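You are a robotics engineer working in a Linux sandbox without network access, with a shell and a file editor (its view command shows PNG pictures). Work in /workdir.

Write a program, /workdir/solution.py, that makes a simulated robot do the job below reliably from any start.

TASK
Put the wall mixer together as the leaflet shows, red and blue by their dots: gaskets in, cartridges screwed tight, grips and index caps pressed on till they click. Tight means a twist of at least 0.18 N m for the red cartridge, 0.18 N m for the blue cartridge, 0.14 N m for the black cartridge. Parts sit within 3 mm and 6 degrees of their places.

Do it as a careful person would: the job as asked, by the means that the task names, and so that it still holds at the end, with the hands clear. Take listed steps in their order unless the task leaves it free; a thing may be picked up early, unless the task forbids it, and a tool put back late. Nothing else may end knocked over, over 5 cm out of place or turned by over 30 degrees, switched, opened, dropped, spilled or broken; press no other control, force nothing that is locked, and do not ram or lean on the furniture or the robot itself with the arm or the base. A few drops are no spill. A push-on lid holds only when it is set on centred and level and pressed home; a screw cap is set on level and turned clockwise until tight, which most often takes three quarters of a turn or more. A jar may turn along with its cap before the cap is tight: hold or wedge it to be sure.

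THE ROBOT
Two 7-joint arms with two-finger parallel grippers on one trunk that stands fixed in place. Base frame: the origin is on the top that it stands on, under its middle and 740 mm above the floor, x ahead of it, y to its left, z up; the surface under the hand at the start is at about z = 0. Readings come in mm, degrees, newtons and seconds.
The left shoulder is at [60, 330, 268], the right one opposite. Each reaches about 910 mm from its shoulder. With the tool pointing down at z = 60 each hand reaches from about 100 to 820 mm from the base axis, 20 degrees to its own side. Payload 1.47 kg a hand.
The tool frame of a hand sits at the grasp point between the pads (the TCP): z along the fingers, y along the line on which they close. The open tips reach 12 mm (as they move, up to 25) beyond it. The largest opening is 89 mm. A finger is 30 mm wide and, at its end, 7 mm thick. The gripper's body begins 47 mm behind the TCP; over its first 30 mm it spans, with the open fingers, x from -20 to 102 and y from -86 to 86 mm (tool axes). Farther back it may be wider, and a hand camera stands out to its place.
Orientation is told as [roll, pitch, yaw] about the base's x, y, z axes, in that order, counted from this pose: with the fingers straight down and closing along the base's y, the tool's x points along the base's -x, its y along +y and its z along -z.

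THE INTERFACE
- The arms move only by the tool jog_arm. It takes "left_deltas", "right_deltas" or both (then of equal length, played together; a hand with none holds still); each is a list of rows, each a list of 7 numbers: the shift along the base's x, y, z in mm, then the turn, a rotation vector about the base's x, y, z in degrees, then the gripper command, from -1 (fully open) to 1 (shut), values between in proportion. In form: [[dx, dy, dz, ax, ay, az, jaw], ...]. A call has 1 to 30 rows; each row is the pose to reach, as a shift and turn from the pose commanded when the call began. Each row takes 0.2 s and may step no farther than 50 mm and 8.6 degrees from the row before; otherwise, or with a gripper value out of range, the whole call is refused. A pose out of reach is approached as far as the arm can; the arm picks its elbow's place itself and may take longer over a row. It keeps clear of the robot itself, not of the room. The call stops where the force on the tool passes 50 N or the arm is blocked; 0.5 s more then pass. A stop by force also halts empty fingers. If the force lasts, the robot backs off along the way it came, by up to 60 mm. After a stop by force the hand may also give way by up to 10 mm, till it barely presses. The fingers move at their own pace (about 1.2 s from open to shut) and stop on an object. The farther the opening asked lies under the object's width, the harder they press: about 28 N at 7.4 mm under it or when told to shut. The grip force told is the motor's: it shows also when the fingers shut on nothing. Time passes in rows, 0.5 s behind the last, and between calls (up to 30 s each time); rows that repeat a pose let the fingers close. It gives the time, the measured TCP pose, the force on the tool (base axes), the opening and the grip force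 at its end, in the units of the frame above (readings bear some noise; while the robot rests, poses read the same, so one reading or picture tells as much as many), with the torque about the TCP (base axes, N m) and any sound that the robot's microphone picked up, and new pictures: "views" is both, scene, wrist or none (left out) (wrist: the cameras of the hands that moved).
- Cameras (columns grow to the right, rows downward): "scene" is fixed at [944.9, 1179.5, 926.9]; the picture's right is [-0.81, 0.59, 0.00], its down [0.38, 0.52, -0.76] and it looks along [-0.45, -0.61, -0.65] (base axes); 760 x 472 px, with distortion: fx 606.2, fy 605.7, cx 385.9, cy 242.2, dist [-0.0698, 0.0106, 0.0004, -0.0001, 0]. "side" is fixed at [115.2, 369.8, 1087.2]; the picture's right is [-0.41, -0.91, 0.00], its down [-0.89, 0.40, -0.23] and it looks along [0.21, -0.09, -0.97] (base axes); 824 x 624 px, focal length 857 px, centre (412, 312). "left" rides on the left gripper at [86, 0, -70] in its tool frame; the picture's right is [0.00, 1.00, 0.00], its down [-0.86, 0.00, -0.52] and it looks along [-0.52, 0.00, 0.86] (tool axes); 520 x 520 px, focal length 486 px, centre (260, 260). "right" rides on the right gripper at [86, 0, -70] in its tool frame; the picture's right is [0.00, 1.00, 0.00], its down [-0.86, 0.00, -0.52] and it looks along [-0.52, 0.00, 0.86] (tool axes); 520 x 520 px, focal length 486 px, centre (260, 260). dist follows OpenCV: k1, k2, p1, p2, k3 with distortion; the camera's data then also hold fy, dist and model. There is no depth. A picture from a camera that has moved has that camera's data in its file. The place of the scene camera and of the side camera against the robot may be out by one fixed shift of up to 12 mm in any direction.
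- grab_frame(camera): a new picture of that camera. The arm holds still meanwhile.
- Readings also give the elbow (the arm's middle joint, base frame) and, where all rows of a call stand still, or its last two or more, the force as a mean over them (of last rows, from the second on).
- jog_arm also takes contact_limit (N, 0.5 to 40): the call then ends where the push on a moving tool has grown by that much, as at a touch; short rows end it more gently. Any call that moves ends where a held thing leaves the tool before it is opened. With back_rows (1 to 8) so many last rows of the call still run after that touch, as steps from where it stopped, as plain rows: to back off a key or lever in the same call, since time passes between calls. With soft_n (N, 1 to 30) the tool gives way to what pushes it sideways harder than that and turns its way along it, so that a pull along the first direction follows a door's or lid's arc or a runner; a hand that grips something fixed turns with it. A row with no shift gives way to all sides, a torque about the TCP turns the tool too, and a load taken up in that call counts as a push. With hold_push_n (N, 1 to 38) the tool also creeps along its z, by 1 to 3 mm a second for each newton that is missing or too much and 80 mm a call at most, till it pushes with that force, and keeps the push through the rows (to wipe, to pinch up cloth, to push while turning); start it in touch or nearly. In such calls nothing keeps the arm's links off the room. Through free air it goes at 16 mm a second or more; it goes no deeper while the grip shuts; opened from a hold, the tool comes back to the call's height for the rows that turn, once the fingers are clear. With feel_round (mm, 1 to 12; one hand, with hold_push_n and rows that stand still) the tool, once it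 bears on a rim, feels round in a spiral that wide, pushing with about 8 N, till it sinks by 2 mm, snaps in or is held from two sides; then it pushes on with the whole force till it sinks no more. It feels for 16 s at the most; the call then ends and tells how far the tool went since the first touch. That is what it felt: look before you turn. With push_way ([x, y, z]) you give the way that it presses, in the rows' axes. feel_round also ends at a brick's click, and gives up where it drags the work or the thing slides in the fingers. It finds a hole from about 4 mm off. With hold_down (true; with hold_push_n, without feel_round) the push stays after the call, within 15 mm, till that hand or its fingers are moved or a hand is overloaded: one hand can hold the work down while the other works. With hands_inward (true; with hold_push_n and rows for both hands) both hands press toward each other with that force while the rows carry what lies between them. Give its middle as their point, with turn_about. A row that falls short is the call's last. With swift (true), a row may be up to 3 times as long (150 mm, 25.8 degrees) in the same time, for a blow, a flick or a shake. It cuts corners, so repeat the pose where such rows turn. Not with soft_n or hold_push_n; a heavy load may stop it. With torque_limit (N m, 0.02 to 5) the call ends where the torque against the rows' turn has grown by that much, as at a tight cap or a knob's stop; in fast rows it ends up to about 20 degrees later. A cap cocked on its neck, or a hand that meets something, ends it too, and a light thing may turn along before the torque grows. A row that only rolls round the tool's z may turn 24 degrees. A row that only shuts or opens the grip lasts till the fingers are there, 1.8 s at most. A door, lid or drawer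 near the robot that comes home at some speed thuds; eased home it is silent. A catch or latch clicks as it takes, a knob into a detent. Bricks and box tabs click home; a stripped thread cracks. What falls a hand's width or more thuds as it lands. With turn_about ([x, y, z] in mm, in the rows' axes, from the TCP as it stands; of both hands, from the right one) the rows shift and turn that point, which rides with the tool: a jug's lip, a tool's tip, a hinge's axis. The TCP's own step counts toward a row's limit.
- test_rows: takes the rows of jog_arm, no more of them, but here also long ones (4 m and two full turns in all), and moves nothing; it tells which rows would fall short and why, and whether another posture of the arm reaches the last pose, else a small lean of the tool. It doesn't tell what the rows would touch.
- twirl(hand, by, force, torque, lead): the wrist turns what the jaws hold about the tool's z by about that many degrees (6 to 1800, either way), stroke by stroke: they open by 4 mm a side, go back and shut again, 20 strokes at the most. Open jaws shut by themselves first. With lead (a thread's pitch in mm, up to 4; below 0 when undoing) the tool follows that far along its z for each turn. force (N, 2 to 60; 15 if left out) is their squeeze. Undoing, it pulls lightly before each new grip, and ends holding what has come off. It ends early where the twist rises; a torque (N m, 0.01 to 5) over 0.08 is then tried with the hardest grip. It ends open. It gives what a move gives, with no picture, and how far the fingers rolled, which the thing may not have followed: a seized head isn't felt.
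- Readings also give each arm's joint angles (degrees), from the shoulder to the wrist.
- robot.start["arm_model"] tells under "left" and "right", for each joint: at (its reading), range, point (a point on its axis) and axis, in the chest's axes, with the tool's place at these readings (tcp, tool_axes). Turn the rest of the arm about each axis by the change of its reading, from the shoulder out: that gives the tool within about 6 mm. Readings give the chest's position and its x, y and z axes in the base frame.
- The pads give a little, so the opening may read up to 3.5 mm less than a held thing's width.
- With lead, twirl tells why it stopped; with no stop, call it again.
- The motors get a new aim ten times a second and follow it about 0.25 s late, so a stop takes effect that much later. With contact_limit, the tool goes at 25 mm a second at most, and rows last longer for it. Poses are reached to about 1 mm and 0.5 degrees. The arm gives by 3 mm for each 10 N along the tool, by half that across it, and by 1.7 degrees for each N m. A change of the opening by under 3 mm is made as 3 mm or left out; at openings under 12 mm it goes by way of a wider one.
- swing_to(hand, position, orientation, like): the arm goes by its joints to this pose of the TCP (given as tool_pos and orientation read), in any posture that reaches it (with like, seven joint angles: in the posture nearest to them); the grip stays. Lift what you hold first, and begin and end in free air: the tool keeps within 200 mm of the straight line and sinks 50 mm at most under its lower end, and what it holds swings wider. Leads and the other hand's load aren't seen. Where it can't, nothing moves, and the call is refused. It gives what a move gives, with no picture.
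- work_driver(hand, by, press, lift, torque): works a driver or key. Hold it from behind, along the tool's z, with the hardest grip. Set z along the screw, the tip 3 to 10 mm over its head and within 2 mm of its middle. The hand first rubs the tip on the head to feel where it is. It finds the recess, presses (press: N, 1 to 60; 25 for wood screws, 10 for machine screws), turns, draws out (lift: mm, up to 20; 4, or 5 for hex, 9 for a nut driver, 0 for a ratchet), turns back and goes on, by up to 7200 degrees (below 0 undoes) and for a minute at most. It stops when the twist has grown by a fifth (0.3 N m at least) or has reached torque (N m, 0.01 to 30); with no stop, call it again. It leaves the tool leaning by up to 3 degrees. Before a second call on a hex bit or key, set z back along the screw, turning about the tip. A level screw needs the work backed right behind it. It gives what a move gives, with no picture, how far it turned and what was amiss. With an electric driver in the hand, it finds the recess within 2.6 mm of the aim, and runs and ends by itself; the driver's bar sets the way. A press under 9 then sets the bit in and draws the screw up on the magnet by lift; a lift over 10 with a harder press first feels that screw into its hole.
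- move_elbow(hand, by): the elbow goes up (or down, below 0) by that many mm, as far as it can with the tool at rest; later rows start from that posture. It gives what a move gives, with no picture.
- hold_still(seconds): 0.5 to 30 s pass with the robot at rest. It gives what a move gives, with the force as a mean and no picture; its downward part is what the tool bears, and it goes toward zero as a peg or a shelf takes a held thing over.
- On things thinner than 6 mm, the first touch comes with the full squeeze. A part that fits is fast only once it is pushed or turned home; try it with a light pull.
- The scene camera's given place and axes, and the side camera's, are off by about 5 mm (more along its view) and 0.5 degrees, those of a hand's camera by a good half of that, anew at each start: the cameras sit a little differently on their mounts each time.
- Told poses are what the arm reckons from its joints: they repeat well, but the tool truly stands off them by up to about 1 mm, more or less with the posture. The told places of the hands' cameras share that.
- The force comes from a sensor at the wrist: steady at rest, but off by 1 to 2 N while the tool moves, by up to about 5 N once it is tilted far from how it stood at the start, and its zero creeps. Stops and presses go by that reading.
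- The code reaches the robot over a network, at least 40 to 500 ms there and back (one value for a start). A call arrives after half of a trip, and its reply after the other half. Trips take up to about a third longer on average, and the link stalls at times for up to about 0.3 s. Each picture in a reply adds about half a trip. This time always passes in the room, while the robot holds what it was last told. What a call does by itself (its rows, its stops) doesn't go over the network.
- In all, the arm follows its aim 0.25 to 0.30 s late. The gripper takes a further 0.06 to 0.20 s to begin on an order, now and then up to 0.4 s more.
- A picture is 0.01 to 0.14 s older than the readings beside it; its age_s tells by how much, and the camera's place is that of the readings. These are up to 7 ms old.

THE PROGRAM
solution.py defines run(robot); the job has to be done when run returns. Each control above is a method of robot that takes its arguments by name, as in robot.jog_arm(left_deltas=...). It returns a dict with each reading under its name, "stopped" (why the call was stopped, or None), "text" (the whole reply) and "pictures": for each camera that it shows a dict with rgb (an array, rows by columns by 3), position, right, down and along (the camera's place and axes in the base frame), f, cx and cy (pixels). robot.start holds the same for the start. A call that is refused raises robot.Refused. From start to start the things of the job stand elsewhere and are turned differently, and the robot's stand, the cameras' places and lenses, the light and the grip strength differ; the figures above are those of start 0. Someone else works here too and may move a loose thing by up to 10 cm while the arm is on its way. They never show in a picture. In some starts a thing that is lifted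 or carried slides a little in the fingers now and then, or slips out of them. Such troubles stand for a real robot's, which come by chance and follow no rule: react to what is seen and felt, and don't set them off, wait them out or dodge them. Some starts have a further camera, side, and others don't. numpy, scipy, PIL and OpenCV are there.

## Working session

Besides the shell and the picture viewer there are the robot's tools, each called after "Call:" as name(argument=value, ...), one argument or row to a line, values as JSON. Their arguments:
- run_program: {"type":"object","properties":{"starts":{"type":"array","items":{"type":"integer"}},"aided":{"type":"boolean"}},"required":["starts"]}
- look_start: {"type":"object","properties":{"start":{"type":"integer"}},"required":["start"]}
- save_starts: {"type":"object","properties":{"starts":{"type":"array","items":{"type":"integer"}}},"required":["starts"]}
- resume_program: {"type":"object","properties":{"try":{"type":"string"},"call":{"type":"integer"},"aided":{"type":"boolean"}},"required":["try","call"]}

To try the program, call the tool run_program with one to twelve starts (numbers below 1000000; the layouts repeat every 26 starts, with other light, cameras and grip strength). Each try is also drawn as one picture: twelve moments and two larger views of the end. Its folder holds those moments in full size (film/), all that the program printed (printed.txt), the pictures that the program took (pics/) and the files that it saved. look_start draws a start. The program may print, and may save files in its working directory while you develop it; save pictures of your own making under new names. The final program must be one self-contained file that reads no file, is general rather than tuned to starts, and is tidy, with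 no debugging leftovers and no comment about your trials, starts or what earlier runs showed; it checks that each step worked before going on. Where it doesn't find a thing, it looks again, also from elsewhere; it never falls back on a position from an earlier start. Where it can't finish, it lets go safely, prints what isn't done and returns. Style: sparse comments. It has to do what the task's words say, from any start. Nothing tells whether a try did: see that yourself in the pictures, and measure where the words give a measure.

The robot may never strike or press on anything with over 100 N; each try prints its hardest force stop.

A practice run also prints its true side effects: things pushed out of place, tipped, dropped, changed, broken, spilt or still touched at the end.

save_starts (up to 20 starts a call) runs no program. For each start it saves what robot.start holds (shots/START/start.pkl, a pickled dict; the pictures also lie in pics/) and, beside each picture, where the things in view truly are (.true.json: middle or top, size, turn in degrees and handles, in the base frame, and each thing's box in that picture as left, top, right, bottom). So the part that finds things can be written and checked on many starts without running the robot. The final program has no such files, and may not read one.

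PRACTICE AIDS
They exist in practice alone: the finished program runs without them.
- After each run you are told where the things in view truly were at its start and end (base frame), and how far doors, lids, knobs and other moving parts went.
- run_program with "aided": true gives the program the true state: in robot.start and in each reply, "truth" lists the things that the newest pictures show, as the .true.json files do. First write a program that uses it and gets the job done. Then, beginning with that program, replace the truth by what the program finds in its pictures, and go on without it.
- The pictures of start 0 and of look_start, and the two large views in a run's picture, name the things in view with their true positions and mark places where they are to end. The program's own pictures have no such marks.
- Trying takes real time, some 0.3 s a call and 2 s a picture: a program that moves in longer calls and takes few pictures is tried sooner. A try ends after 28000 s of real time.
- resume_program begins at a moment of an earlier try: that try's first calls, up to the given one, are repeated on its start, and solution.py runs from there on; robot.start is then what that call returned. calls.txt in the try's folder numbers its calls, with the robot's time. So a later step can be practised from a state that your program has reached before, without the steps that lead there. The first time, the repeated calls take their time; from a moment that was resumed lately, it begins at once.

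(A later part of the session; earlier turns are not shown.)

```bash
cd /workdir && grep -c "leant\|blocked" runs/057*/printed.txt; cat dev/show; grep -v '^\s*$' runs/057_start2652/printed.txt | tail -n 50 | cut -c1-220; ls runs/057_start2652 | tail -n 20
```

```text
runs/057_start2652/printed.txt:0
runs/057_start2654/printed.txt:0
runs/057_start2661/printed.txt:0
runs/057_start2663/printed.txt:0
runs/057_start2664/printed.txt:0
runs/057_start2665/printed.txt:0
runs/057_start2666/printed.txt:0
runs/057_start2667/printed.txt:0
#!/bin/bash
# show RUN 'from' 'to'
awk "/$2/{f=1} f&&/$3/{exit} f" /workdir/runs/$1/printed.txt | sed 's/, /,/g; s/^ *//; s/jog_a/j/; s/{.contact_limit.: \([0-9]*\)}/c\1/' | grep -v "^pic" | cut -c1-${4:-260}
cartridge, red seat: the part slipped out of the fingers; trying again
STEP cartridge red 2
   put let_go red cartridge [455.8 311.2 139.3] [-0.01  0.    1.  ] moved 185.6 
   #119 225 jog_a l [455.9, 311.3, 155.7] [0, 0, 63] F [0.2, -0.3, 0.5] w 30.0 0.0  
   put recover red cartridge [455.8 311.2 117.3] [0. 0. 1.] moved 22.0 
   #120 226 swing l [443.8, 302.8, 161.3] [0, 0, 60] q [4, -11, 0, 141, 0, 50, -116]  dq 0 F [0.2, -0.2, 0.3] w 30.0 0.2  
   #121 227 jog_a l [443.5, 301.6, 161.1] [0, 0, 60] F [0.4, 0.0, 0.6] w 44.1 0.1  
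   #122 229 jog_a l [443.6, 302.4, 191.5] [0, 0, 60] F [-0.3, 0.0, 0.1] w 44.1 0.0 {'contact_limit': 15} 
   pic 31 recover 
STEP cartridge red 3
   #124 235 swing l [445.0, 320.9, 217.9] [0, 0, -40] q [-2, -16, 3, 135, 1, 61, 141]  dq 3 F [-0.2, 0.0, 0.8] w 44.1 0.0  
   pic 32 views 
   #126 241 swing l [452.4, 296.8, 218.1] [0, 0, 80] q [8, -14, -3, 133, -1, 61, -94]  dq 3 F [-0.2, 0.0, 0.5] w 44.1 0.1  
   pic 33 views 
   #128 245 swing l [470.1, 315.6, 218.8] [0, 0, -160] q [1, -11, 1, 130, 0, 61, 22]  dq 1 F [-0.4, -0.1, 0.9] w 44.1 0.0  
   pic 34 views 
   EXAMINE red cartridge [456. 311. 117.] 0.02 [440.7 293.  116.2] [-0.34  0.59 -0.74]
   #130 250 swing l [493.7, 310.8, 285.0] [0, 15, 180] q [3, -20, 0, 132, -1, 53, 3]  dq 0 F [0.0, -0.5, 0.5] w 44.1 0.1  
   pic 35 seek 
   #132 259 swing l [585.1, 249.1, 177.7] [0, 0, -40] q [7, 14, 2, 107, -1, 58, 149]  dq 2 F [-0.3, 0.0, 0.4] w 44.1 0.0  
   pic 36 views 
   #134 265 swing l [629.6, 280.2, 107.6] [0, 45, 80] q [-20, 40, 12, 89, 36, 73, -126]  dq 1 F [-1.1, -1.0, 0.9] w 44.1 0.0  
   pic 37 views 
   #136 270 swing l [650.8, 245.1, 118.9] [0, -15, -140] q [3, 40, 1, 78, 10, 74, 41]  dq 2 F [-0.5, 0.1, 0.4] w 44.1 0.1  
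   pic 38 views 
   EXAMINE red cartridge [620. 220.  25.] 0.42 [628.6 214.4  12.6] [ 0.98 -0.12 -0.18]
   put examine red cartridge [628.5 214.8  13.6] [ 0.98 -0.11 -0.18] moved 223.4 true red cartridge off [ 1.5  0.2 -0.6] tilt 101
Traceback (most recent call last):
  File "solution.py", line 1946, in run
    assembly.install(*left[0])
    ~~~~~~~~~~~~~~~~^^^^^^^^^^
  File "solution.py", line 1767, in install
    placed, trouble = self.recover(part, colour, trouble) if trouble else self.bring(part, colour), None
                                                                          ~~~~~~~~~~^^^^^^^^^^^^^^
  File "solution.py", line 1993, in g
    print('STEP',part.form,colour,LOG['try']);return f(self,part,colour,*a)
                                                     ~^^^^^^^^^^^^^^^^^^^^^
  File "solution.py", line 1784, in bring
    purpose, grasp = self.approach(part)
                     ~~~~~~~~~~~~~^^^^^^
  File "solution.py", line 1984, in approach
    t=time.process_time();purpose,g=_approach(self,part)
                                    ~~~~~~~~~^^^^^^^^^^^
  File "solution.py", line 1546, in approach
    raise Lost(f"no hand can get at the {part.name}")
<run_path>.Lost: no hand can get at the red cartridge
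Stopped: no hand can get at the red cartridge. Not done: cartridge on the red seat, cartridge on the black seat, cartridge on the blue seat, sleeve on the red seat, sleeve on the black seat, sleeve on the blue seat, grip
   #138 276 swing l [405.8, 441.3, 506.7] [-7, 12, -118] q [11, -16, -14, 87, -19, 108, 54]  dq 1 F [0.5, 0.6, 0.2] w 44.1 0.0  
   #139 278 swing l [6.5, 625.5, 459.1] [0, 0, -80] q [-16, -50, -38, 101, -32, 118, 41]  dq 36 F [0.2, 0.4, 0.9] w 44.1 0.0  
SUMMARY t=278 cpu=40 [cartridge red 1 #118] the part slipped out of the fingers | [cartridge red 3 #137] Stopped: no hand can get at the red cartridge. Not done: cartridge on 
x_019.pkl
x_020.pkl
x_021.pkl
x_022.pkl
x_023.pkl
x_024.pkl
x_025.pkl
x_026.pkl
x_027.pkl
x_028.pkl
x_029.pkl
x_030.pkl
x_031.pkl
x_032.pkl
x_033.pkl
x_034.pkl
x_035.pkl
x_036.pkl
x_037.pkl
x_038.pkl
```

```bash
cd /workdir && cat src/i_handle.py src/j_job.py
```

```text
# Taking and setting down

# Where a part is pinched: how far from its foot when it lies, how much farther when it stands,
# and how far the fingertips may then reach on without meeting anything on the seat.
PINCH = {"gasket": (2, 0, 4), "cartridge": (21, 2, 5.5), "sleeve": (16, 4, 11), "grip": (12, 3, 9),
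         "diverter grip": (14, 4, 11), "cap": (4.75, 1.75, 4.5)}
# Heights and widths of a cartridge's neck, thread and stem, for when its hexagon is hemmed in.
SLIM_PLACES = [(34, 17.8), (7, 17.6), (47, 7.8)]
# What a part is taken for: the tool's leans and rolls against its axis, how far from upright it is
# then left, and the cost of the work that remains.
Purpose = collections.namedtuple("Purpose", "leans rolls tumble cost")
FIT = Purpose([0], [0], 0, 0)
STAND = Purpose(np.arange(-45, 76, 7.5), [0], 0, 60)
LAY = Purpose(np.r_[-135:-60:7.5, 82.5:151:7.5], [0], 90, 160)
FREE = Purpose([0], [-90, 90], 0, 180)
MOVE = Purpose(np.arange(157.5, 225, 7.5), [0], 180, 280)
NUDGE = 28
Grasps = collections.namedtuple("Grasps", "P R cost tilt width opening")


def lowest(R, width):
    """Height of the lowest corner of the fingertips over the TCP."""
    return (R[..., 2, :] @ grid([-15, 15], [-width / 2 - 12, width / 2 + 12], [tip(width)]).T).min(-1)


def awkward(tilt):
    return 25 * (tilt / np.where(tilt > 0, 55, 42)) ** 2


def first_lift(part):
    return 16 if part.form == "cartridge" else 8


def gripper_for(part, opening):
    return padded(hand_balls(opening), -1.6 * (part.form == "gasket"))


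def pinch_places(part, purpose):
    """Heights over the foot and widths at which the part can be pinched for this purpose, the best first."""
    if purpose is FREE:
        return [(part.length / 2, part.length)]
    height, rise, _ = PINCH[part.form]
    others = SLIM_PLACES if part.form == "cartridge" and purpose is not FIT else []
    return [(height + rise * part.axis[2], 2 * part.radius), *others]


def cheapest_first(sources):
    """Merges iterators over (cost, item), each given with its least cost and not asked before its turn."""
    queue = [(least, None, source) for least, source in sources if least < np.inf]
    while queue:
        queue.sort(key=lambda entry: entry[0])
        _, item, source = queue.pop(0)
        if item:
            yield item
        queue += [(*entry, source) for entry in itertools.islice(source, 1)]


def grasps(table, part, purpose, height, width):
    """The best pinch for each attitude of the tool that serves the purpose, with the tilt to set the part down at."""
    def room_for(P, R, spare):
        shape = gripper_for(part, width + spare)
        centres = shape[:, :3] @ R.transpose(0, 2, 1) + P[:, None]
        own = np.min([distance_to(solid, centres) for solid in part.solids()], 0) - shape[:, 3]
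        others = table.rig.space.distance(centres, [part]) - shape[:, 3]
        return np.where(own[:, shape[:, 3] < 6].min(1) > 0.5, others.min(1), -1)

    spin, lean, roll = grid(np.arange(0, 360, 15), purpose.leans, purpose.rolls).T
    attitude = turn(Z, heading(part.axis)) @ turn(Y, np.degrees(np.arccos(part.axis[2])))
    R = attitude @ pointing(spin, lean) @ turn(X, roll)
    usable = (R[:, 2, 2] < -0.4) & (np.abs(R[:, 2, 1]) < 0.6) & (R[:, 2, 0] > -0.76)
    R, tilt = R[usable], (lean - purpose.tumble * np.sign(lean))[usable]
    pitch, bank = np.degrees(np.arcsin(R[:, 2, :2].T))
    if part.form == "cap" and purpose is LAY:
        tilt = np.clip(lean[usable], -45, 60)

    offset, deepest = height - part.length / 2, PINCH[part.form][2] if purpose is FIT else 11
    least, depths = (0.5, [1.4, 4]) if part.form == "gasket" else (1.5, [3, 4.5, 7, 11])
    shift, depth = grid([-11, -6, 0, 6, 11], np.minimum(depths, deepest)).T
    pinch = np.c_[shift, 0 * shift, tip(width) - depth]
    P = part.centre + offset * part.axis - pinch @ R.transpose(0, 2, 1)

    final = pointing(0, tilt)
    axis = (final @ (part.axis @ R)[..., None])[..., 0]
    below = part.depth_below(axis) + offset * axis[:, 2] + lowest(final, width)
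    fall = least + final[:, 2] @ pinch.T - below[:, None]
    i, j = np.nonzero((P[..., 2] + lowest(R, width)[:, None] >= table.level(part.centre) + least)
                      & (fall < (16 if part.length < 12 else 1)))
    room = np.full(P.shape[:2], -1.0)
    room[i, j] = room_for(P[i, j], R[i], 6)
    cost = (1.5 * np.abs(shift) - np.interp(depth, [0, 7, 11], [0, 21, 23]) + 2 * np.maximum(fall, 0)
            + np.interp(room, [0, 2, 8], [35, 15, 0], left=np.inf))
    best = np.arange(len(R)), cost.argmin(1)
    spare = 6 + sum(2 * (room_for(P[best], R, more) > np.minimum(room[best], more / 2 - 1.5) - 0.3)
                    for more in (8, 10, 12, 14))

    way_out = part.centre + first_lift(part) * Z - R[:, None, :, 2] * [[15], [30], [45]]
    cost = (cost[best] + purpose.cost + awkward(pitch) + 0.8 * awkward(tilt) + np.abs(bank)
            + 3 * np.maximum(10 - spare, 0)
            + 3 * np.maximum(part.radius - table.rig.space.distance(way_out, [part]).min(1), 0)
            + sum(40 * np.exp(-(norm(rotvec(R @ other.T)) / 40) ** 2) for other in part.missed if len(R)))
    return Grasps(P[best], R, cost, tilt, np.full(len(R), width), width + spare)


class Handler:
    """Picks parts up, holds them and sets them down."""

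    def __init__(self, table):
        self.table, self.rig, self.eyes = table, table.rig, table.eyes
        self.hand, self.fitters = table.hands[0], table.hands
        self.part = self.purpose = self.grasp = self.centre = self.axis = None

    def put_downs(self, hand, part, centre, axis, tilt, width):
        """Stances 50 mm over free spots for a part held at this centre and axis in the tool frame."""
        rig, spots, final = self.rig, self.table.free_spots(part, hand, self.fitters[0]), pointing(0, tilt)
        rank, yaw = grid(np.arange(len(spots)), np.arange(0, 360, 30)).T
        R = pointing(yaw, tilt)
        P = spots[rank.astype(int)] + part.depth_below(final @ axis) * Z - R @ centre
        P[:, 2] = np.maximum(P[:, 2], 1 - lowest(final, width))
        inward = unit((rig.arms[self.fitters[0]].shoulder - P) * [1, 1, 0])
        swivel = wrap(yaw + 90 - heading(rig.aim[hand][1][:, 1]))
        cost = 4 * rank + 0.1 * np.abs(swivel) - 50 * (R @ axis * inward).sum(1)
        return rig.postures(hand, P + 50 * Z, R, cost, hand_balls(width + 14), [part], [P, P - 60 * R[:, :, 2]], 24)

    def stances_for(self, hand, part, purpose, options):
        P, back, lift, settable = options.P, options.R[:, :, 2], first_lift(part), {}
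        shape, ends = gripper_for(part, options.width[0] + 6), [P - 20 * back, P, P + lift * Z - (60 - lift) * back]
        for stance in self.rig.postures(hand, P - 70 * back, options.R, options.cost, shape, [part], ends, 30):
            grasp = Grasps(*(values[stance.index] for values in options))
            if grasp.tilt not in settable:
                settable[grasp.tilt] = purpose is FIT or any(self.put_downs(
                    hand, part, (part.centre - grasp.P) @ grasp.R, part.axis @ grasp.R, grasp.tilt, grasp.width))
            if settable[grasp.tilt]:
                yield stance.cost, (purpose, stance, grasp)

    def plans(self, part):
        """Ways to take the part, the best first: the purpose, the stance to look from and the grasp."""
        sources = []
        for purpose in (STAND, LAY, FREE, MOVE) + (FIT,) * part.upright():
            for rank, place in enumerate(pinch_places(part, purpose)):
                options = grasps(self.table, part, purpose, *place)
                for hand in self.fitters if purpose is FIT else HANDS:
                    cost = options.cost + 70 * (hand != self.fitters[0]) + 40 * (rank > 0)
                    cost = cost + 80 * (part.form == "gasket" and purpose is not FIT)
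                    stances = self.stances_for(hand, part, purpose, options._replace(cost=cost))
                    sources.append((cost.min(initial=np.inf), stances))
        return cheapest_first(sources)

    def approach(self, part):
        """Brings a hand near the part and looks again; gives the purpose and the grasp if the part is still there."""
        for purpose, stance, grasp in itertools.islice(self.plans(part), 20):
            self.table.calibrate(stance.hand)
            self.hand = stance.hand
            if self.rig.go_first([stance]):
                break
        else:
            if part.trust == EXAMINED and not self.nudge(part):
                raise Lost(f"no hand can get at the {part.name}")
            part.trust = GUESSED
            return None, None
        self.rig.jaws(self.hand, grasp.opening)
        centre, axis = part.centre, part.axis
        if not self.table.confirm(part, self.eyes.snap(self.hand)) or norm(part.centre - centre) > 5:
            if part.trust != EXAMINED:
                part.trust = GUESSED
                return None, None
        R = Rotation.from_rotvec(np.cross(axis, part.axis)).as_matrix()
        return purpose, grasp._replace(P=part.centre + R @ (grasp.P - centre), R=R @ grasp.R)

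    def nudges(self, part, way):
        """Stances from which the shut fingers can come down behind the part and push it this way."""
        side, skew, lean = grid([1, -1], np.arange(-30, 31, 15), np.r_[0:min(2 * part.length, 46):15, 60]).T
        R = pointing(heading(-side[:, None] * way) + skew, side * lean)
        P = part.centre - unit(way) * (np.hypot(part.heights, part.radii).max() + 16) - R[:, :, 2] * tip(0)
        P[:, 2] = self.table.level(part.centre) + min(2, part.length / 3) - lowest(R, 0)
        back, cost = P - 60 * R[:, :, 2], awkward(side * lean) + np.abs(skew)
        for hand in self.table.hands:
            yield from self.rig.postures(hand, back, R, cost, hand_balls(0), [part], [P, P + way])

    def nudge(self, part):
        """Pushes a hemmed-in part to where it is easier to take; tells whether there was a way to."""
        rig, table, centre, options = self.rig, self.table, part.centre, []
        for way in ring(18):
            stance = next(self.nudges(part, way * (NUDGE + 12)), None)
            for far in NUDGE * np.arange(1, 4):
                room = rig.space.distance(centre + way * [[far - NUDGE / 2], [far]], [part, "guards"]).min()
                if not stance or room < part.depth_below(part.axis) - 4:
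                    break
                table.put(part, centre + way * far, part.axis)
                plan = next(self.plans(part), None)
                table.put(part, centre, part.axis, EXAMINED)
                if plan:
                    options.append((stance.cost + plan[1].cost + 10 * far, stance, way))
                    break
        for _, stance, way in sorted(options, key=lambda option: option[0]):
            hand = self.hand = stance.hand
            rig.jaws(hand, 0)
            if rig.go_first([stance]):
                table.put(part, centre + way * NUDGE, part.axis, GUESSED)
                part.missed.clear()
                p = stance.p + 60 * stance.R[:, 2]
                if not rig.jog(hand, p, step=4, contact_limit=5):
                    rig.jog(hand, p + way * (NUDGE + 12), step=3, contact_limit=6)
                    rig.jog(hand, p, step=10)
                rig.jog(hand, stance.p, step=10)
                return True
        return False

    def take(self, part, purpose, grasp):
        rig, hand, ahead = self.rig, self.hand, grasp.R[:, 2]
        part.trust = GUESSED
        part.missed.append(grasp.R)
        flush = grasp.P[2] + lowest(grasp.R, grasp.width) < self.table.level(part.centre) + 1
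        touched = (rig.jog(hand, grasp.P - 45 * ahead, grasp.R, step=5, contact_limit=6)
                   or rig.jog(hand, grasp.P - 4 * flush * ahead, step=4, contact_limit=5)
                   or flush and rig.jog(hand, grasp.P + 5 * ahead, step=0.7, contact_limit=3))
        if norm(rig.pose(hand)[0] - grasp.P - 1.5 * flush * ahead) > 3:
            raise Failed(f"the fingers did not get down to the {part.name}")
        if touched:
            rig.jog(hand, rig.aim[hand][0] - (tip(grasp.width) - tip(grasp.opening) + 0.5) * ahead)
        if part.form == "gasket" and grasp.width > part.length:
            self.pinch_lightly(grasp.width)
        else:
            rig.jaws(hand, grasp.width - 14)
            if not -7 - (part.form == "cartridge") < rig.width(hand) - grasp.width < 3:
                rig.jaws(hand, grasp.opening)
                raise Failed(f"the fingers missed the {part.name}")
        p, R = rig.pose(hand)
        self.part, self.purpose, self.grasp, self.axis, rig.clicks = part, purpose, grasp, part.axis @ R, 0
        self.note_hold((part.centre - p) @ R)
        del rig.space.solids[part]
        p = grasp.P + first_lift(part) * Z
        if (rig.jog(hand, p, step=4, contact_limit=15)
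                or rig.jog(hand, p - (60 - first_lift(part)) * ahead, step=5, contact_limit=15)):
            self.let_go()
            part.trust = GUESSED
            raise Caught(f"the {part.name} is caught on something")
        self.check_hold()
        part.missed.pop()

    def note_hold(self, centre):
        """Notes where the held part's centre is in the tool frame."""
        part, self.centre = self.part, centre * [1, 0, 1]
        ends = self.centre + np.outer([-1, 1], self.axis) * max(part.length / 2 - part.radius, 4)
        self.rig.load[self.hand] = beads(*ends, part.radius, 3)

    def pinch_lightly(self, width):
        """Feels for the opening that just holds a gasket; it does not stay in a firm grip."""
        rig, hand, asked, easing = self.rig, self.hand, width + 0.1, False
        for _ in range(12):
            rig.jaws(hand, asked)
            if rig.squeeze(hand) > 1.15:
                easing = True
            elif easing or rig.squeeze(hand) > 0.35:
                return
            asked += 0.2 if easing else -0.2
            rig.jaws(hand, width + 5)
        raise Failed("the fingers missed the gasket")

    def check_hold(self, look=False):
        """Makes sure that the part is still held; a picture tells where it sits in the fingers."""
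        rig, part, (p, R) = self.rig, self.part, self.rig.pose(self.hand)
        firm = rig.squeeze(self.hand) > 5 and rig.width(self.hand) > 2
        if firm and rig.width(self.hand) < self.grasp.width - 8:
            self.note_hold(self.centre - 12 * R[2])
            raise Failed(f"the {part.name} has slid down in the fingers")
        if look or part.form == "gasket":
            picture = self.eyes.snap(self.hand).without()
            fits = [part.fit([picture], lambda x: (p + R @ (self.centre + x) - slide * Z, R @ self.axis),
                             np.array([3, 0.5, 2])) for slide in range(0, 13 if look else 1, 3)]
            fitted = max(fits, key=lambda sighting: sighting.score)
            if fitted.score > 0.5:
                self.note_hold((fitted.centre - p) @ R)
                return
        if not firm:
            raise Slipped()

    def let_go(self):
        rig, hand = self.rig, self.hand
        p, R = rig.pose(hand)
        self.table.put(self.part, p + R @ self.centre, R @ self.axis)
        rig.load[hand], self.part = np.zeros((0, 4)), None
        rig.jaws(hand, rig.width(hand) + 14)

    def back_off(self, by=60):
        p, R = self.rig.aim[self.hand]
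        return self.rig.jog(self.hand, p - by * R[:, 2], step=5, contact_limit=15)

    def put_back(self):
        """Lowers the held part onto what lies below it."""
        part = self.part
        self.rig.jog(self.hand, at_height(self.rig.aim[self.hand][0], 0), step=3, contact_limit=4)
        self.let_go()
        part.trust = GUESSED
        self.back_off()

    def easier_after(self, stance):
        """Tells whether the held part, set down under this stance, can be taken a stage farther."""
        rig, part = self.rig, self.part
        load, rig.load[self.hand] = rig.load[self.hand], np.zeros((0, 4))
        self.table.put(part, *part.resting(stance.p + stance.R @ self.centre, stance.R @ self.axis))
        plan = next(self.plans(part), None)
        rig.load[self.hand] = load
        del rig.space.solids[part]
        return plan and (plan[0] is FIT or plan[0].cost < self.purpose.cost)

    def set_down(self):
        def helps(stance):
            if stance.index not in verdicts and len(verdicts) < 12:
                verdicts[stance.index] = self.easier_after(stance)
            return verdicts.get(stance.index)

        rig, table, hand, part, verdicts = self.rig, self.table, self.hand, self.part, {}
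        part.former_places.append(part.centre)
        stances = self.put_downs(hand, part, self.centre, self.axis, self.grasp.tilt, rig.width(hand))
        stances = list(itertools.islice(stances, 60))
        stance = rig.carry_to(filter(helps, stances)) or rig.carry_to(stances)
        if not stance:
            part.missed.append(rig.aim[hand][1])
            self.put_back()
            raise Failed(f"there is no way to a free spot for the {part.name}")
        if not rig.jog(hand, stance.p - 42 * Z, step=4, contact_limit=5):
            rig.jog(hand, stance.p - 58 * Z, step=1, contact_limit=3)
        elif rig.pose(hand)[0][2] > stance.p[2] - 26:
            table.bare &= norm(table.mixer.at(SPOTS) - at_height(stance.p + stance.R @ self.centre, 0)) > 70
            raise Failed("something stands on the spot that seemed free")
        self.let_go()
        table.put(part, *part.resting(part.centre, part.axis))
        part.missed.clear()
        self.back_off()


# Assembly

STEPS = [(form, colour) for form, colours in (
    ("gasket", ("red", "blue")), ("cartridge", SEAT_X), ("sleeve", SEAT_X), ("grip", ("red",)),
    ("diverter grip", ("black",)), ("grip", ("blue",)), ("cap", ("red", "blue"))) for colour in colours]
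# Height of each part's foot where it meets what is on the seat, below which it may be let go, and where it is home.
LEVELS = {"gasket": (99, 102, 96), "cartridge": (99, 94, 85.5), "sleeve": (138, 91.5, 88), "grip": (138, 131.5, 126.5),
          "diverter grip": (137, 130.5, 125.5), "cap": (157, 153.7, 150)}
PRESSED = ("grip", "diverter grip", "cap")
HOVER = 20


class Assembly(Handler):
    """Fits the parts to the mixer."""

    def choose(self, form, colour):
        loose = [p for p in self.table.parts if p.form == form and p.colour in ("", colour) and not p.fitted]
        if form == "grip":
            return max(loose, key=lambda p: p.redness * (1 if colour == "red" else -1))
        return min(loose, key=lambda p: p.centre is None)

    def seat(self, colour, z, hand=None):
        return self.table.mixer_for.get(hand or self.hand, self.table.mixer).seat(colour, z)

    def off_seat(self, part, colour):
        return norm((part.centre - self.seat(colour, 0))[:2])

    def seat_stances(self, hand, part, colour, centre=None):
        """Stances over the seat for a part held upright at this centre in the tool frame."""
        (entry, _, home), (height, rise, deepest) = LEVELS[part.form], PINCH[part.form]
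        if centre is None:
            centre = (tip(2 * part.radius) + height + rise - deepest - part.length / 2) * Z
        R = pointing(np.arange(0, 360, 15))
        P = self.seat(colour, part.length / 2, hand) - R @ centre
        skip = ["mixer", part] + [p for p in self.table.parts if p.fitted == colour]
        shape = padded(hand_balls(2 * part.radius + 14), 4)
        return self.rig.postures(hand, P + (entry + HOVER) * Z, R, np.zeros(len(R)), shape, skip, [P + home * Z])

    def install(self, form, colour):
        table, trouble = self.table, None
        self.fitters = [hand for hand in table.hands if any(self.seat_stances(hand, self.choose(form, colour), colour))]
        if not self.fitters:
            raise Lost("no hand reaches the seat")
        for _ in range(40):
            part = self.choose(form, colour)
            try:
                placed, trouble = self.recover(part, colour, trouble) if trouble else self.bring(part, colour), None
                if placed:
                    self.fasten(part, colour)
                    part.fitted = colour
                    table.put(part, table.mixer.seat(colour, LEVELS[form][2] + part.length / 2))
                    return
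            except (Failed, self.rig.robot.Refused) as failure:
                print(f"{form}, {colour} seat: {failure}; trying again")
                trouble = failure
        raise Lost("too many tries have failed")

    def bring(self, part, colour):
        """Takes the part a stage nearer to its seat; tells whether it is now on it."""
        if part.trust < (SEEN if part.upright() else EXAMINED):
            self.table.seek(part)
        if len(part.missed) > 3 and self.nudge(part):
            return False
        purpose, grasp = self.approach(part)
        if not grasp or self.choose(part.form, colour) is not part:
            return False
        self.take(part, purpose, grasp)
        if purpose is FIT:
            self.place(part, colour)
        else:
            self.set_down()
        return purpose is FIT

    def place(self, part, colour):
        def foot():
            p, R = rig.pose(hand)
            return (p + R @ self.centre)[2] - part.length / 2

        rig, hand, (entry, rest, home) = self.rig, self.hand, LEVELS[part.form]
        stance = rig.carry_to(self.seat_stances(hand, part, colour, self.centre))
        if not stance:
            raise Failed("there is no way to the seat")
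        for again in (False, True):
            self.check_hold(look=again)
            p = self.seat(colour, part.length / 2) - stance.R @ self.centre
            if not rig.jog(hand, p + (entry + 5) * Z, step=3, contact_limit=4):
                rig.jog(hand, p + (home - 3) * Z, step=0.7 if part.form == "gasket" else 1.5, contact_limit=3)
            for radius in (3, 6):
                if part.form != "gasket" and (foot() > rest or (part.form in PRESSED and radius == 3)):
                    rig.jog(hand, rows=4, hold_push_n=16, feel_round=radius)
            if foot() < rest or rig.clicks:
                self.let_go()
                return
            rig.jog(hand, stance.p, stance.R, step=4, contact_limit=15)
        raise Failed(f"the {part.name} does not go onto its seat")

    def fasten(self, part, colour):
        """Brings the part home, with the open hand round it, and checks that it is there."""
        rig, hand, part.trust = self.rig, self.hand, GUESSED
        # Feeling round leaves the commanded pose unknown; after a free move it can be read off.
        self.back_off(4)
        rig.aim[hand] = rig.pose(hand)
        if part.form == "gasket":
            self.centre_gasket(part, colour)
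        elif part.form == "cartridge":
            self.tighten(part, colour)
        elif abs(self.feel_top(part, colour)) > 2.5 or (part.form in PRESSED and not rig.clicks):
            raise Failed(f"the {part.name} is not home")

    def feel_top(self, part, colour):
        """Touches the part from above, presses it on if it has to click, and tells how far it stands over its home."""
        rig, hand, opening = self.rig, self.hand, 28 if part.form == "sleeve" else 0
        top = self.seat(colour, LEVELS[part.form][2] + part.length + tip(opening))
        rig.jog(hand, at_height(rig.aim[hand][0], top[2] + 20), step=10)
        rig.jaws(hand, opening)
        rig.jog(hand, top + 16 * Z)
        rig.jog(hand, top - 5 * Z, step=0.7 if part.form == "gasket" else 1.5, contact_limit=3)
        if part.form in PRESSED and rig.pose(hand)[0][2] > top[2] - 3:
            self.press()
        proud = rig.pose(hand)[0][2] - top[2]
        rig.jog(hand, rig.aim[hand][0] + 50 * Z, step=15)
        return proud

    def centre_gasket(self, part, colour):
        """Checks by sight and touch that the gasket lies flat round its collar, and else lifts it there."""
        rig, hand, home = self.rig, self.hand, self.seat(colour, LEVELS["gasket"][2] + part.length / 2)
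        for tolerance in (1.4, 1.4, 1.8, 2.2, 4):
            self.back_off(70)
            pictures = self.eyes.snap(hand), self.eyes.look([hand], home, 180, 45, skip=[part, "mixer"])
            views = [picture.without((), True) for picture in pictures if picture]
            first = part.match(views[-1], home, [Z], 8)
            if first.score < 0.4:
                break
            off = at_height(part.fit_freely(views, part.fit_freely(views, first)).centre - home, 0)
            stances = sorted(self.seat_stances(hand, part, colour),
                             key=lambda s: s.cost + 100 * abs(s.R[:, 1] @ unit(off)))
            if not rig.go_first(stances, [part]):
                break
            if norm(off) < max(2, tolerance) and self.feel_top(part, colour) < tolerance:
                return
            p = home + (tip(2 * part.radius) - 1.5) * Z
            rig.jaws(hand, 2 * part.radius + 14)
            rig.jog(hand, p + off + 15 * Z, step=15)
            rig.jog(hand, p + off, step=2, contact_limit=3)
            self.pinch_lightly(2 * part.radius)
            for shift in (off + 7 * Z, 7 * Z, 0):
                rig.jog(hand, p + shift, step=1, contact_limit=3)
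            rig.jaws(hand, 2 * part.radius + 14)
        raise Failed("the gasket does not lie on its seat")

    def tighten(self, part, colour):
        """Screws the cartridge in till it is both tight and down, if need be from another posture."""
        rig, hand, opening, proud = self.rig, self.hand, 2 * part.radius + 14, 6
        for tolerance in (1.5, 3, 3, 3):
            rig.jog(hand, self.seat(colour, 103 + proud + tip(26)), step=4, contact_limit=5)
            strokes = (rig.call("twirl", hand=hand, by=1800, force=15, torque=0.35, lead=1.8) for _ in range(3))
            stopped = next((reply["stopped"] for reply in strokes if reply["stopped"]), "")
            rig.aim[hand], posture = rig.pose(hand), rig.joints(hand)
            rig.jaws(hand, opening)
            proud = self.feel_top(part, colour)
            if "torque asked for" in stopped and abs(proud) < tolerance:
                return
            if not -3 < proud < 9:
                raise Failed(f"the {part.name} is not in its thread")
            rig.jaws(hand, opening)
            stances = [s for s in self.seat_stances(hand, part, colour) if np.abs(s.q - posture).max() > 30]
            rig.go_first(sorted(stances, key=lambda s: np.abs(s.q[2::2]).sum()), [part])
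        raise Lost(f"the {part.name} does not screw home")

    def press(self):
        rig, hand = self.rig, self.hand
        for _ in range(3):
            rig.jog(hand, rows=12, hold_push_n=38, soft_n=3)
            if rig.clicks:
                return
            rig.jog(hand, rig.pose(hand)[0] + 5 * Z)
            rig.jog(hand, rig.aim[hand][0] - 25 * Z, step=1, contact_limit=40)

    def shows_on_seat(self, part, colour, picture):
        view, (entry, _, foot) = picture.without((), True), LEVELS[part.form]
        home, heights = self.seat(colour, foot + part.length / 2), np.arange(0, min(entry - foot, 12), 2)
        first = max((part.match(view, home + height * Z, [Z], 2) for height in heights), key=lambda s: s.score)
        fitted = part.fit_freely([view], first)
        return first.score > (0.45 if part.form in ("gasket", "cap") else 0.3) and fitted.score > 0.6

    def recover(self, part, colour, trouble):
        """Frees the hand after a failure; tells whether the part has got onto its seat all the same."""
        rig, table = self.rig, self.table
        if isinstance(trouble, Caught) and self.purpose is FIT and self.off_seat(part, colour) < 3:
            return True
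        if self.part and isinstance(trouble, Slipped):
            self.let_go()
            fall = part.centre - np.arange(0, part.centre[2], 2)[:, None] * Z
            landed = np.minimum(rig.space.distance(fall, [part]), fall[:, 2]) < min(part.radius, part.length / 2) + 2
            table.put(part, fall[landed.argmax()], Z, GUESSED)
            if self.off_seat(part, colour) < 20 and rig.go_first(self.seat_stances(self.hand, part, colour), [part]):
                rig.jaws(self.hand, 2 * part.radius + 14)
                self.back_off(30)
                return self.shows_on_seat(part, colour, self.eyes.snap(self.hand))
        caught = self.back_off(40)
        if self.part and caught:
            self.let_go()
            self.back_off()
        elif self.part:
            self.set_down()
        return False

    def withdraw(self):
        """Sets down what is held and takes both hands clear."""
        troubles = Failed, self.rig.robot.Refused
        with contextlib.suppress(*troubles):
            if self.part:
                self.put_back()
        for hand in HANDS:
            with contextlib.suppress(*troubles):
                self.rig.park(hand)


def run(robot):
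    parts = [Part(form, colour if form in ("cartridge", "diverter grip", "cap") else "") for form, colour in STEPS]
    table, left = Table(Rig(robot), parts), list(STEPS)
    assembly = Assembly(table)
    try:
        table.explore()
        while left:
            assembly.install(*left[0])
            left.pop(0)
    except Exception as reason:
        print(f"Stopped: {reason}. Not done: " + ", ".join(f"{form} on the {colour} seat" for form, colour in left))
    assembly.withdraw()
```

View /workdir/runs/057_start2652/film.png

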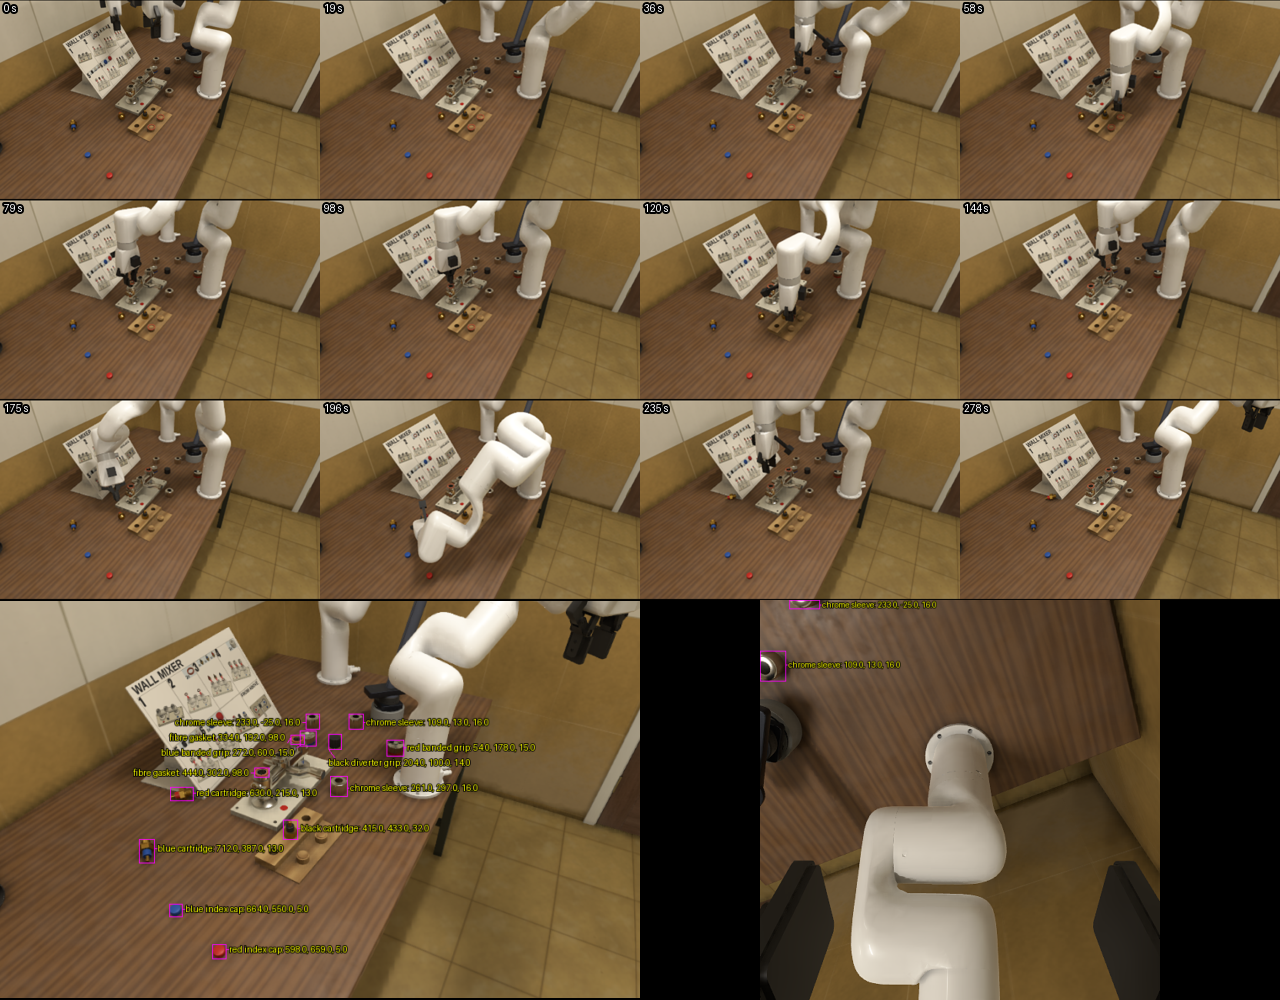

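```bash
cd /workdir && cat src/f_things.py src/g_look.py src/h_table.py; ./py dev/pics.py 4 500 057_start2652:35,36,37,38
```

```text
# The leaflet and the block

SLOPE = turn(X, 60.5)
HOLES, PEGS = grid([-60, 0, 60], [29], [6]), grid([-35, 35], [-26], [18])


def border(half_x, half_y):
    along = np.linspace(-0.9, 0.9, 8)
    return np.vstack([grid(half_x * along, [-half_y, half_y], [0]), grid([-half_x, half_x], half_y * along, [0])])


def fit_flat(pictures, surface, pattern, guesses, steps):
    """Places a thing so that the surface shows at the inner points of pattern(step) and not at the outer ones."""
    def score(poses, step):
        inner, outer = [points @ turn(Z, poses[:, 2]).transpose(0, 2, 1) + (poses * [1, 1, 0])[:, None]
                        for points in pattern(step)]
        return sum(picture.read(picture.classes[..., surface], inner, 0.4).mean(1) - 0.4
                   - picture.read(picture.classes[..., surface], outer).mean(1) for picture in pictures)

    poses = guesses
    for step in steps:
        scores = np.concatenate([score(poses[first:first + 1000], step) for first in range(0, len(poses), 1000)])
        best = poses[np.argmax(scores)]
        poses = best + grid(*[np.linspace(-1, 1, 7)] * 3) * step * [1, 1, 70 / norm(pattern(0)[1][:, :2]).max()]
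    return Place(*best) if scores.max() > 0.12 else None


def find_leaflet(pictures, mixer):
    def pattern(step):
        inner = np.vstack([border(210 - step, 152 - step), border(120, 90)])
        return [points @ SLOPE.T + [0, -21, 132] for points in (inner, border(210 + step, 152 + step))]

    around = grid(np.arange(-240, 241, 30), np.arange(150, 421, 30), np.arange(-40, 41, 8))
    guesses = np.c_[mixer.at(around)[:, :2], mixer.yaw + around[:, 2]]
    return fit_flat(pictures, BRIGHT, pattern, guesses, (30, 15, 6, 3))


def leaflet_solids(place):
    return [box(place.at([0, -21, 132]), place.R @ SLOPE, [420, 304, 6], 12),
            box(place.at([0, 45, 90]), place.R, [420, 100, 180], 12), box(place.p, place.R, [420, 193, 8], 4)]


def find_block(pictures):
    def pattern(step):
        holes = (HOLES + 15 * Z)[:, None]
        inner = [border(89 - step, 24 - step) + [0, 29, 21], border(89 - step, 22 - step) + [0, -31, 6],
                 *(holes + (10 + step) * ring(10))]
        outer = [border(93 + step, 57 + step) + 10 * Z, *(holes + max(10 - step, 2) * ring(10))]
        return np.vstack(inner), np.vstack(outer)

    spots = np.vstack([picture.spots(WOOD, 110, 15, 0.12)[:2] for picture in pictures]) * [1, 1, 0]
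    guesses = (spots[:, None] + grid(*[np.arange(-48, 49, 12)] * 2, np.arange(0, 360, 10))).reshape(-1, 3)
    return fit_flat(pictures, WOOD, pattern, guesses, (8, 6, 3, 1.5, 1.5)) if len(spots) else None


def block_solids(place):
    return [box(place.at([0, 0, 3]), place.R, [180, 108, 6], 1.5),
            box(place.at([0, 29, 10.5]), place.R, [180, 50, 21], 1.5),
            *(cylinder(place.at(peg * [1, 1, 0]), Z, 14, 22, 1) for peg in PEGS)]


# Looking round

class Eyes:
    """Aims the hand cameras and keeps what is known of their mounts."""

    def __init__(self, rig):
        self.rig, self.mount = rig, {hand: np.zeros(6) for hand in HANDS}
        p, R = rig.pose(HANDS[0])
        place, axes = Picture(rig.now["pictures"][HANDS[0]]).told
        self.place, self.along = (place - p) @ R, axes[:, 2] @ R

    def snap(self, camera):
        data = self.rig.robot.grab_frame(camera=camera)["pictures"][camera]
        return picture_of(self.rig, camera, data, self.mount.get(camera, np.zeros(6)))

    def in_sight(self, stance, point, skip):
        line = np.linspace(point, stance.p + stance.R @ self.place, 14)[2:-4]
        (centres,), radii, link = self.rig.arms[stance.hand].balls(stance.q[None], BODY_BALLS)
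        columns = [np.c_[b[:, :3] + arm.shoulder, b[:, 3]] for arm in self.rig.arms.values() for b in LINK_BALLS[:2]]
        balls = np.vstack([np.c_[centres, radii][link < 6], *columns])
        return (ball_gap(line[None], np.full(len(line), 15), balls[None, :, :3], balls[:, 3])[0] > 0
                and self.rig.space.distance(line, skip).min() > 0)

    def look(self, hands, point, distance, tilt=0, yaw=None, skip=()):
        """Takes a picture of the point from about this distance, tilt and side."""
        rig = self.rig
        options = grid(np.arange(0, 360, 20), [-30, -15, 0, 15, 31, 45, 60], distance * np.array([1, 1.3]))
        R = pointing(options[:, 0], options[:, 1])
        P = point - R @ self.place - R @ self.along * options[:, 2:]
        cost = 0.5 * np.abs(options[:, 1] - tilt) + 40 * (options[:, 2] / distance - 1)
        if yaw is not None:
            cost = cost + 0.5 * np.abs(wrap(options[:, 0] - yaw))
        for hand in hands:
            stances = rig.postures(hand, P, R, cost, padded(rig.shape(hand), 12))
            if rig.go_first(stance for stance in stances if self.in_sight(stance, point, skip)):
                return self.snap(hand)
        return None



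# The table

# Places to look at and to leave parts on, in the mixer's frame.
ROUND = np.array([[-330, -130], [-330, 110], [-110, 170], [110, 170], [310, 110], [310, -130],
                  [100, -150], [-100, -150]])
PLATE_VIEWS = (-95, 210, 0), (-95, 210, 90), (0, 330, 90), (95, 210, 90), (95, 210, 180), (0, 330, 270)
SEARCH = sorted(grid(np.arange(-625, 626, 250), [-330, -110, 110, 380]), key=norm)
SPOTS = grid(np.arange(-450, 451, 30), np.arange(-300, 241, 30), [0])


class Table:
    """What is known of the things on the table."""

    def __init__(self, rig, parts):
        self.rig, self.eyes, self.parts = rig, Eyes(rig), parts
        self.hands, self.mixer_for, self.bare = HANDS, {}, 0
        self.mixer = self.block = None

    def explore(self):
        """Finds the mixer and the leaflet from high above, then calibrates the camera and finds the parts."""
        rig = self.rig
        scene = picture_of(rig, "scene", rig.now["pictures"]["scene"]).without()
        rim, middle = scene.table_points(), scene.on_level(scene.middle, 0)
        rig.fence_in(rim)
        for hand in HANDS:
            rig.jog(hand, at_height(rig.aim[hand][0], 420))
        rig.space.floor = 280
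        self.share_out(middle, [middle + 350 * Z])
        for point in middle + np.vstack([30 * X, -170 * ring(6), 340 * ring(8)]):
            picture = self.eyes.look(self.hands[:1], point, 520, 31)
            self.mixer = picture and find_mixer(picture.without())
            if self.mixer:
                break
        else:
            raise Failed("the mixer is nowhere to be seen")
        rig.fence_in(rim, self.mixer)
        rig.space.solids["mixer"] = self.mixer.solids()
        self.share_out(self.mixer.p, self.mixer.at(grid([-450, -225, 0, 225, 450], [-200, 100], [350])))
        pictures = []
        for scale in (1, 0.6, 1.3):
            pictures += self.sweep(scale * ROUND)
            leaflet = find_leaflet(self.cleared(pictures), self.mixer)
            if leaflet:
                break
        else:
            raise Failed("the leaflet's stand is not found, so the arms cannot keep clear of it")
        rig.fence_in(np.vstack([rim] + [picture.table_points() for picture in self.cleared(pictures)]), self.mixer)
        rig.space.solids["leaflet"], rig.space.floor = leaflet_solids(leaflet), 70
        self.calibrate(self.hands[0])
        self.take_stock([picture.remount(self.eyes.mount[self.hands[0]]) for picture in pictures])
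        known = np.array([self.mixer.p] + [part.centre for part in self.parts if part.centre is not None])
        spots = np.vstack([picture.spots(BLACK, 70, 24, 0.25) for picture in self.cleared(pictures)])
        rig.space.solids["clutter"] = [cylinder(at_height(spot, 0), Z, 65, 50, 8)
                                       for spot in spots if norm(known - spot).min() > 130]
        rig.space.floor = 0
        for part in self.parts:
            if part.centre is None:
                with contextlib.suppress(Lost):
                    self.seek(part)

    def share_out(self, work, busy):
        """Makes the arm nearer to the work the main one and finds both a place to rest."""
        rig = self.rig
        self.hands = sorted(HANDS, key=lambda hand: norm(rig.arms[hand].shoulder - work))
        rig.rest.clear()
        for hand in reversed(self.hands):
            rig.choose_rest(hand, np.vstack([busy, rig.arms[opposite(hand)].shoulder + 200 * Z]))

    def sweep(self, spots):
        pictures = [self.eyes.look(self.hands[:1], self.mixer.at([x, y, 0]), 520, 31) for x, y in spots]
        return [picture for picture in pictures if picture]

    def calibrate(self, hand):
        """Finds how this hand's camera sits, and where the mixer stands as this arm reckons."""
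        if hand in self.mixer_for:
            return
        pictures = []
        for offset in (0, 45):
            for x, distance, yaw in PLATE_VIEWS:
                picture = self.eyes.look([hand], self.mixer.at([x, -20, PLATE_TOP]), distance + 2 * offset, 0,
                                         self.mixer.yaw + yaw + offset, ["mixer"])
                pictures += [picture] if picture else []
            mount, mixer, marks = calibrate(pictures, self.mixer, 1 if self.mixer_for else 50)
            if marks >= 8:
                break
        if not self.mixer_for:
            if marks < 8:
                raise Failed("too few of the plate's marks show to calibrate the camera")
            self.mixer, self.rig.space.solids["mixer"] = mixer, mixer.solids()
        self.eyes.mount[hand], self.mixer_for[hand] = mount, mixer

    def cleared(self, pictures, showing=None):
        """The pictures without the known things, save those to be left showing: else the block and the loose parts."""
        showing = showing or ["block", "clutter"] + [part for part in self.parts if not part.fitted]
        return [picture.without(self.rig.space.but(showing)) for picture in pictures]

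    def singled_out(self, picture, part, also=(), point=None):
        """The picture without what may hide the part or be mistaken for it, save what is right under the point."""
        under = [p for p in self.parts if p.fitted and point is not None and norm((p.centre - point)[:2]) < 25]
        solids = self.rig.space.but([part, *under, "mixer", "block", "leaflet", "clutter", "feet"])
        body = self.mixer.solids()[1:] if point is None or point[2] < 70 else []
        dots = [cylinder(dot, Z, 10, 0, 0) for dot in self.mixer.at(DOTS) if part.form == "cap"]
        return picture.without([*solids, *body, *dots, *also], cluttered=True)

    def place_block(self, pictures):
        block = find_block(self.cleared(pictures))
        if block and (not self.block or norm(block.p - self.block.p) > 25):
            self.block, self.rig.space.solids["block"] = block, block_solids(block)

    def take_stock(self, pictures):
        self.place_block(pictures)
        pictures, seen = self.cleared(pictures), []
        around = self.mixer.at(SPOTS)[:, None] + np.vstack([20 * ring(4), 55 * ring(10)])
        self.bare = np.max([picture.read(picture.table(), around) for picture in pictures], 0).mean(1) > 0.9
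        kinds = {part.name: part for part in self.parts}
        claims = [(sighting, name) for name, part in kinds.items() for sighting in part.sightings(pictures, self.block)]
        for sighting, name in sorted(claims, key=lambda claim: -claim[0].score):
            part = next((p for p in self.parts if p.name == name and p not in seen), None)
            if part and sighting.score > 0.2 and all(norm(sighting.centre - p.centre) > p.radius + 8 for p in seen):
                self.put(part, sighting.centre, sighting.axis)
                self.read_band(part, pictures)
                seen.append(part)

    def read_band(self, part, pictures):
        """Notes which of the two banded grips is the red one."""
        redness = sum(part.band_redness(picture) for picture in pictures)
        for grip in (p for p in self.parts if p.form == part.form == "grip" and abs(redness) > 2):
            grip.redness = redness if grip is part else -redness

    def put(self, part, centre, axis=Z, trust=SEEN):
        part.centre, part.axis, part.trust = centre, axis, trust
        self.rig.space.solids[part] = part.solids()

    def level(self, point):
        """Height of what a part rests on at this point."""
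        if self.block and self.block.covers(point, [90, 54]):
            return 21.0 if (point - self.block.p) @ self.block.R[:, 1] > 4 else 6.0
        return PLATE_TOP * self.mixer.covers(point, [139, 62.5])

    def strays(self, picture, part):
        """Places where something unknown looks like this part in any pose, the likeliest first."""
        rim = [box(self.mixer.at([139 * x, 62.5 * y, 7.5]), self.mixer.R, [278 * y * y, 125 * x * x, 15], 0)
               for x, y, _ in ring(4)]
        bare, = self.cleared([picture], [part])
        view = self.singled_out(picture, part, rim if part.form == "sleeve" else ())
        tries = [(spot, TUMBLED, 14, 0) for surface in (None, part.surface) for spot in part.spots(bare, surface)[:5]]
        tiles = [*self.mixer.at(grid([-120, -60, 0, 60, 120], [-38, 38], [0]))]
        tiles += [*self.block.at(grid([-60, 0, 60], [-28, 28], [0]))] if self.block else []
        tries += [(at_height(tile, self.level(tile) + 10), RESTING, 32, self.level(tile)) for tile in tiles
                  if np.abs(view.project(tile) - view.middle).max() < 270]
        found = sorted((part.match(view, *attempt) for attempt in tries), key=lambda s: -s.score)
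        return [s.centre for s in found if s.score > 0.24][:4]

    def confirm(self, part, picture):
        """Tells whether a close picture shows the part in its place, and refines that place from a steep view."""
        level, reach = part.centre[2] - part.depth_below(part.axis), 3 if part.trust == EXAMINED else 8
        views = self.cleared([picture], [part, "block"]) + [self.singled_out(picture, part, (), part.centre)]
        for view, least in zip(views, (0.5, 0.2)):
            first = part.match(view, part.centre, [part.axis], reach, level)
            fitted = part.fit_resting([view], first, level)
            if first.score * fitted.score > least and norm(fitted.centre - part.centre) < 1.5 * reach:
                if unit(picture.p - part.centre)[2] > 0.57:
                    self.put(part, fitted.centre, fitted.axis, part.trust)
                self.read_band(part, [view])
                return True
        return False

    def examine(self, part, point):
        """Looks closely from several sides, and tells whether the part is at this point."""
        def views(point, yaws, tilt):
            hands = sorted(self.hands, key=lambda hand: norm(self.rig.arms[hand].shoulder - point) > 750)
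            self.calibrate(hands[0])
            pictures = [self.eyes.look(hands[:1], point, 200, tilt, yaw, [part, "block"]) for yaw in yaws]
            pictures = [self.singled_out(picture, part, (), point) for picture in pictures if picture]
            return [picture for picture in pictures if part.shows(picture, point)]

        pictures = views(point, self.mixer.yaw + np.array([90, 210, 330]), 0)
        sighting = pictures and part.make_out(pictures, point)
        if not pictures or sighting.score < 0.22:
            return False
        if part.form in BORES and abs(sighting.axis[2]) < 0.8:
            pictures += views(sighting.centre, heading(sighting.axis) + np.array([0, 180]), -15)
        sighting = sighting._replace(axis=part.right_end_up(pictures, sighting.centre, sighting.axis))
        self.put(part, *part.settle(pictures, sighting, self.level(sighting.centre))[1:], EXAMINED)
        self.read_band(part, pictures)
        return True

    def seek(self, part):
        """Finds out how a part lies: looks at its last place, then round that, then all over the table."""
        near, tried = part.centre, []
        if near is not None and self.examine(part, near):
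            return
        self.rig.space.solids.pop(part, None)
        looks = [(at_height(near, 10), 380, 15, yaw) for yaw in (None, 0, 120, 240)] if near is not None else []
        looks += [(self.mixer.at([x, 0, 0]), 330, 0, self.mixer.yaw + yaw) for x in (-90, 90) for yaw in (90, 270)]
        looks += [(self.mixer.at([x, y, 0]), 460, 20, self.mixer.yaw + 90) for x, y in SEARCH]
        for point, distance, tilt, yaw in looks:
            picture = self.eyes.look(self.hands, point, distance, tilt, yaw, ["mixer", "block"])
            if picture and self.level(point) not in (0, PLATE_TOP):
                self.place_block([picture])
            for spot in self.strays(picture, part) if picture else ():
                if all(norm(spot - other) > 15 for other in tried):
                    tried.append(spot)
                    if self.examine(part, spot):
                        return
        raise Lost(f"the {part.name} is nowhere to be seen")

    def free_spots(self, part, hand, fitter):
        """Bare places where the hand can leave a part for the fitter to take from above, the handiest first."""
        space, spots = self.rig.space, self.mixer.at(SPOTS)
        stretch = [np.abs(norm((spots - self.rig.arms[h].shoulder)[:, :2]) - 440) for h in (hand, fitter)]
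        room = np.minimum(space.gaps(spots + 90 * Z, 0, [part]), space.distance(spots + 5 * Z, [part]))
        way = norm(spots - self.mixer.p) + norm(spots - part.centre)
        cost = way / 30 + sum(stretch) / 20 - np.minimum(room, 100) / 2
        tried = norm((spots[:, None] - [part.centre, *part.former_places])[..., :2]).min(1) < 45
        chosen = []
        for i in np.argsort(cost + 100 * (stretch[1] > 200) + 60 * tried):
            if room[i] > 45 and self.bare[i] and stretch[0][i] < 260 and all(norm(spots[i] - p) > 80 for p in chosen):
                chosen.append(spots[i])
        return np.array(chosen[:8]).reshape(-1, 3)
```

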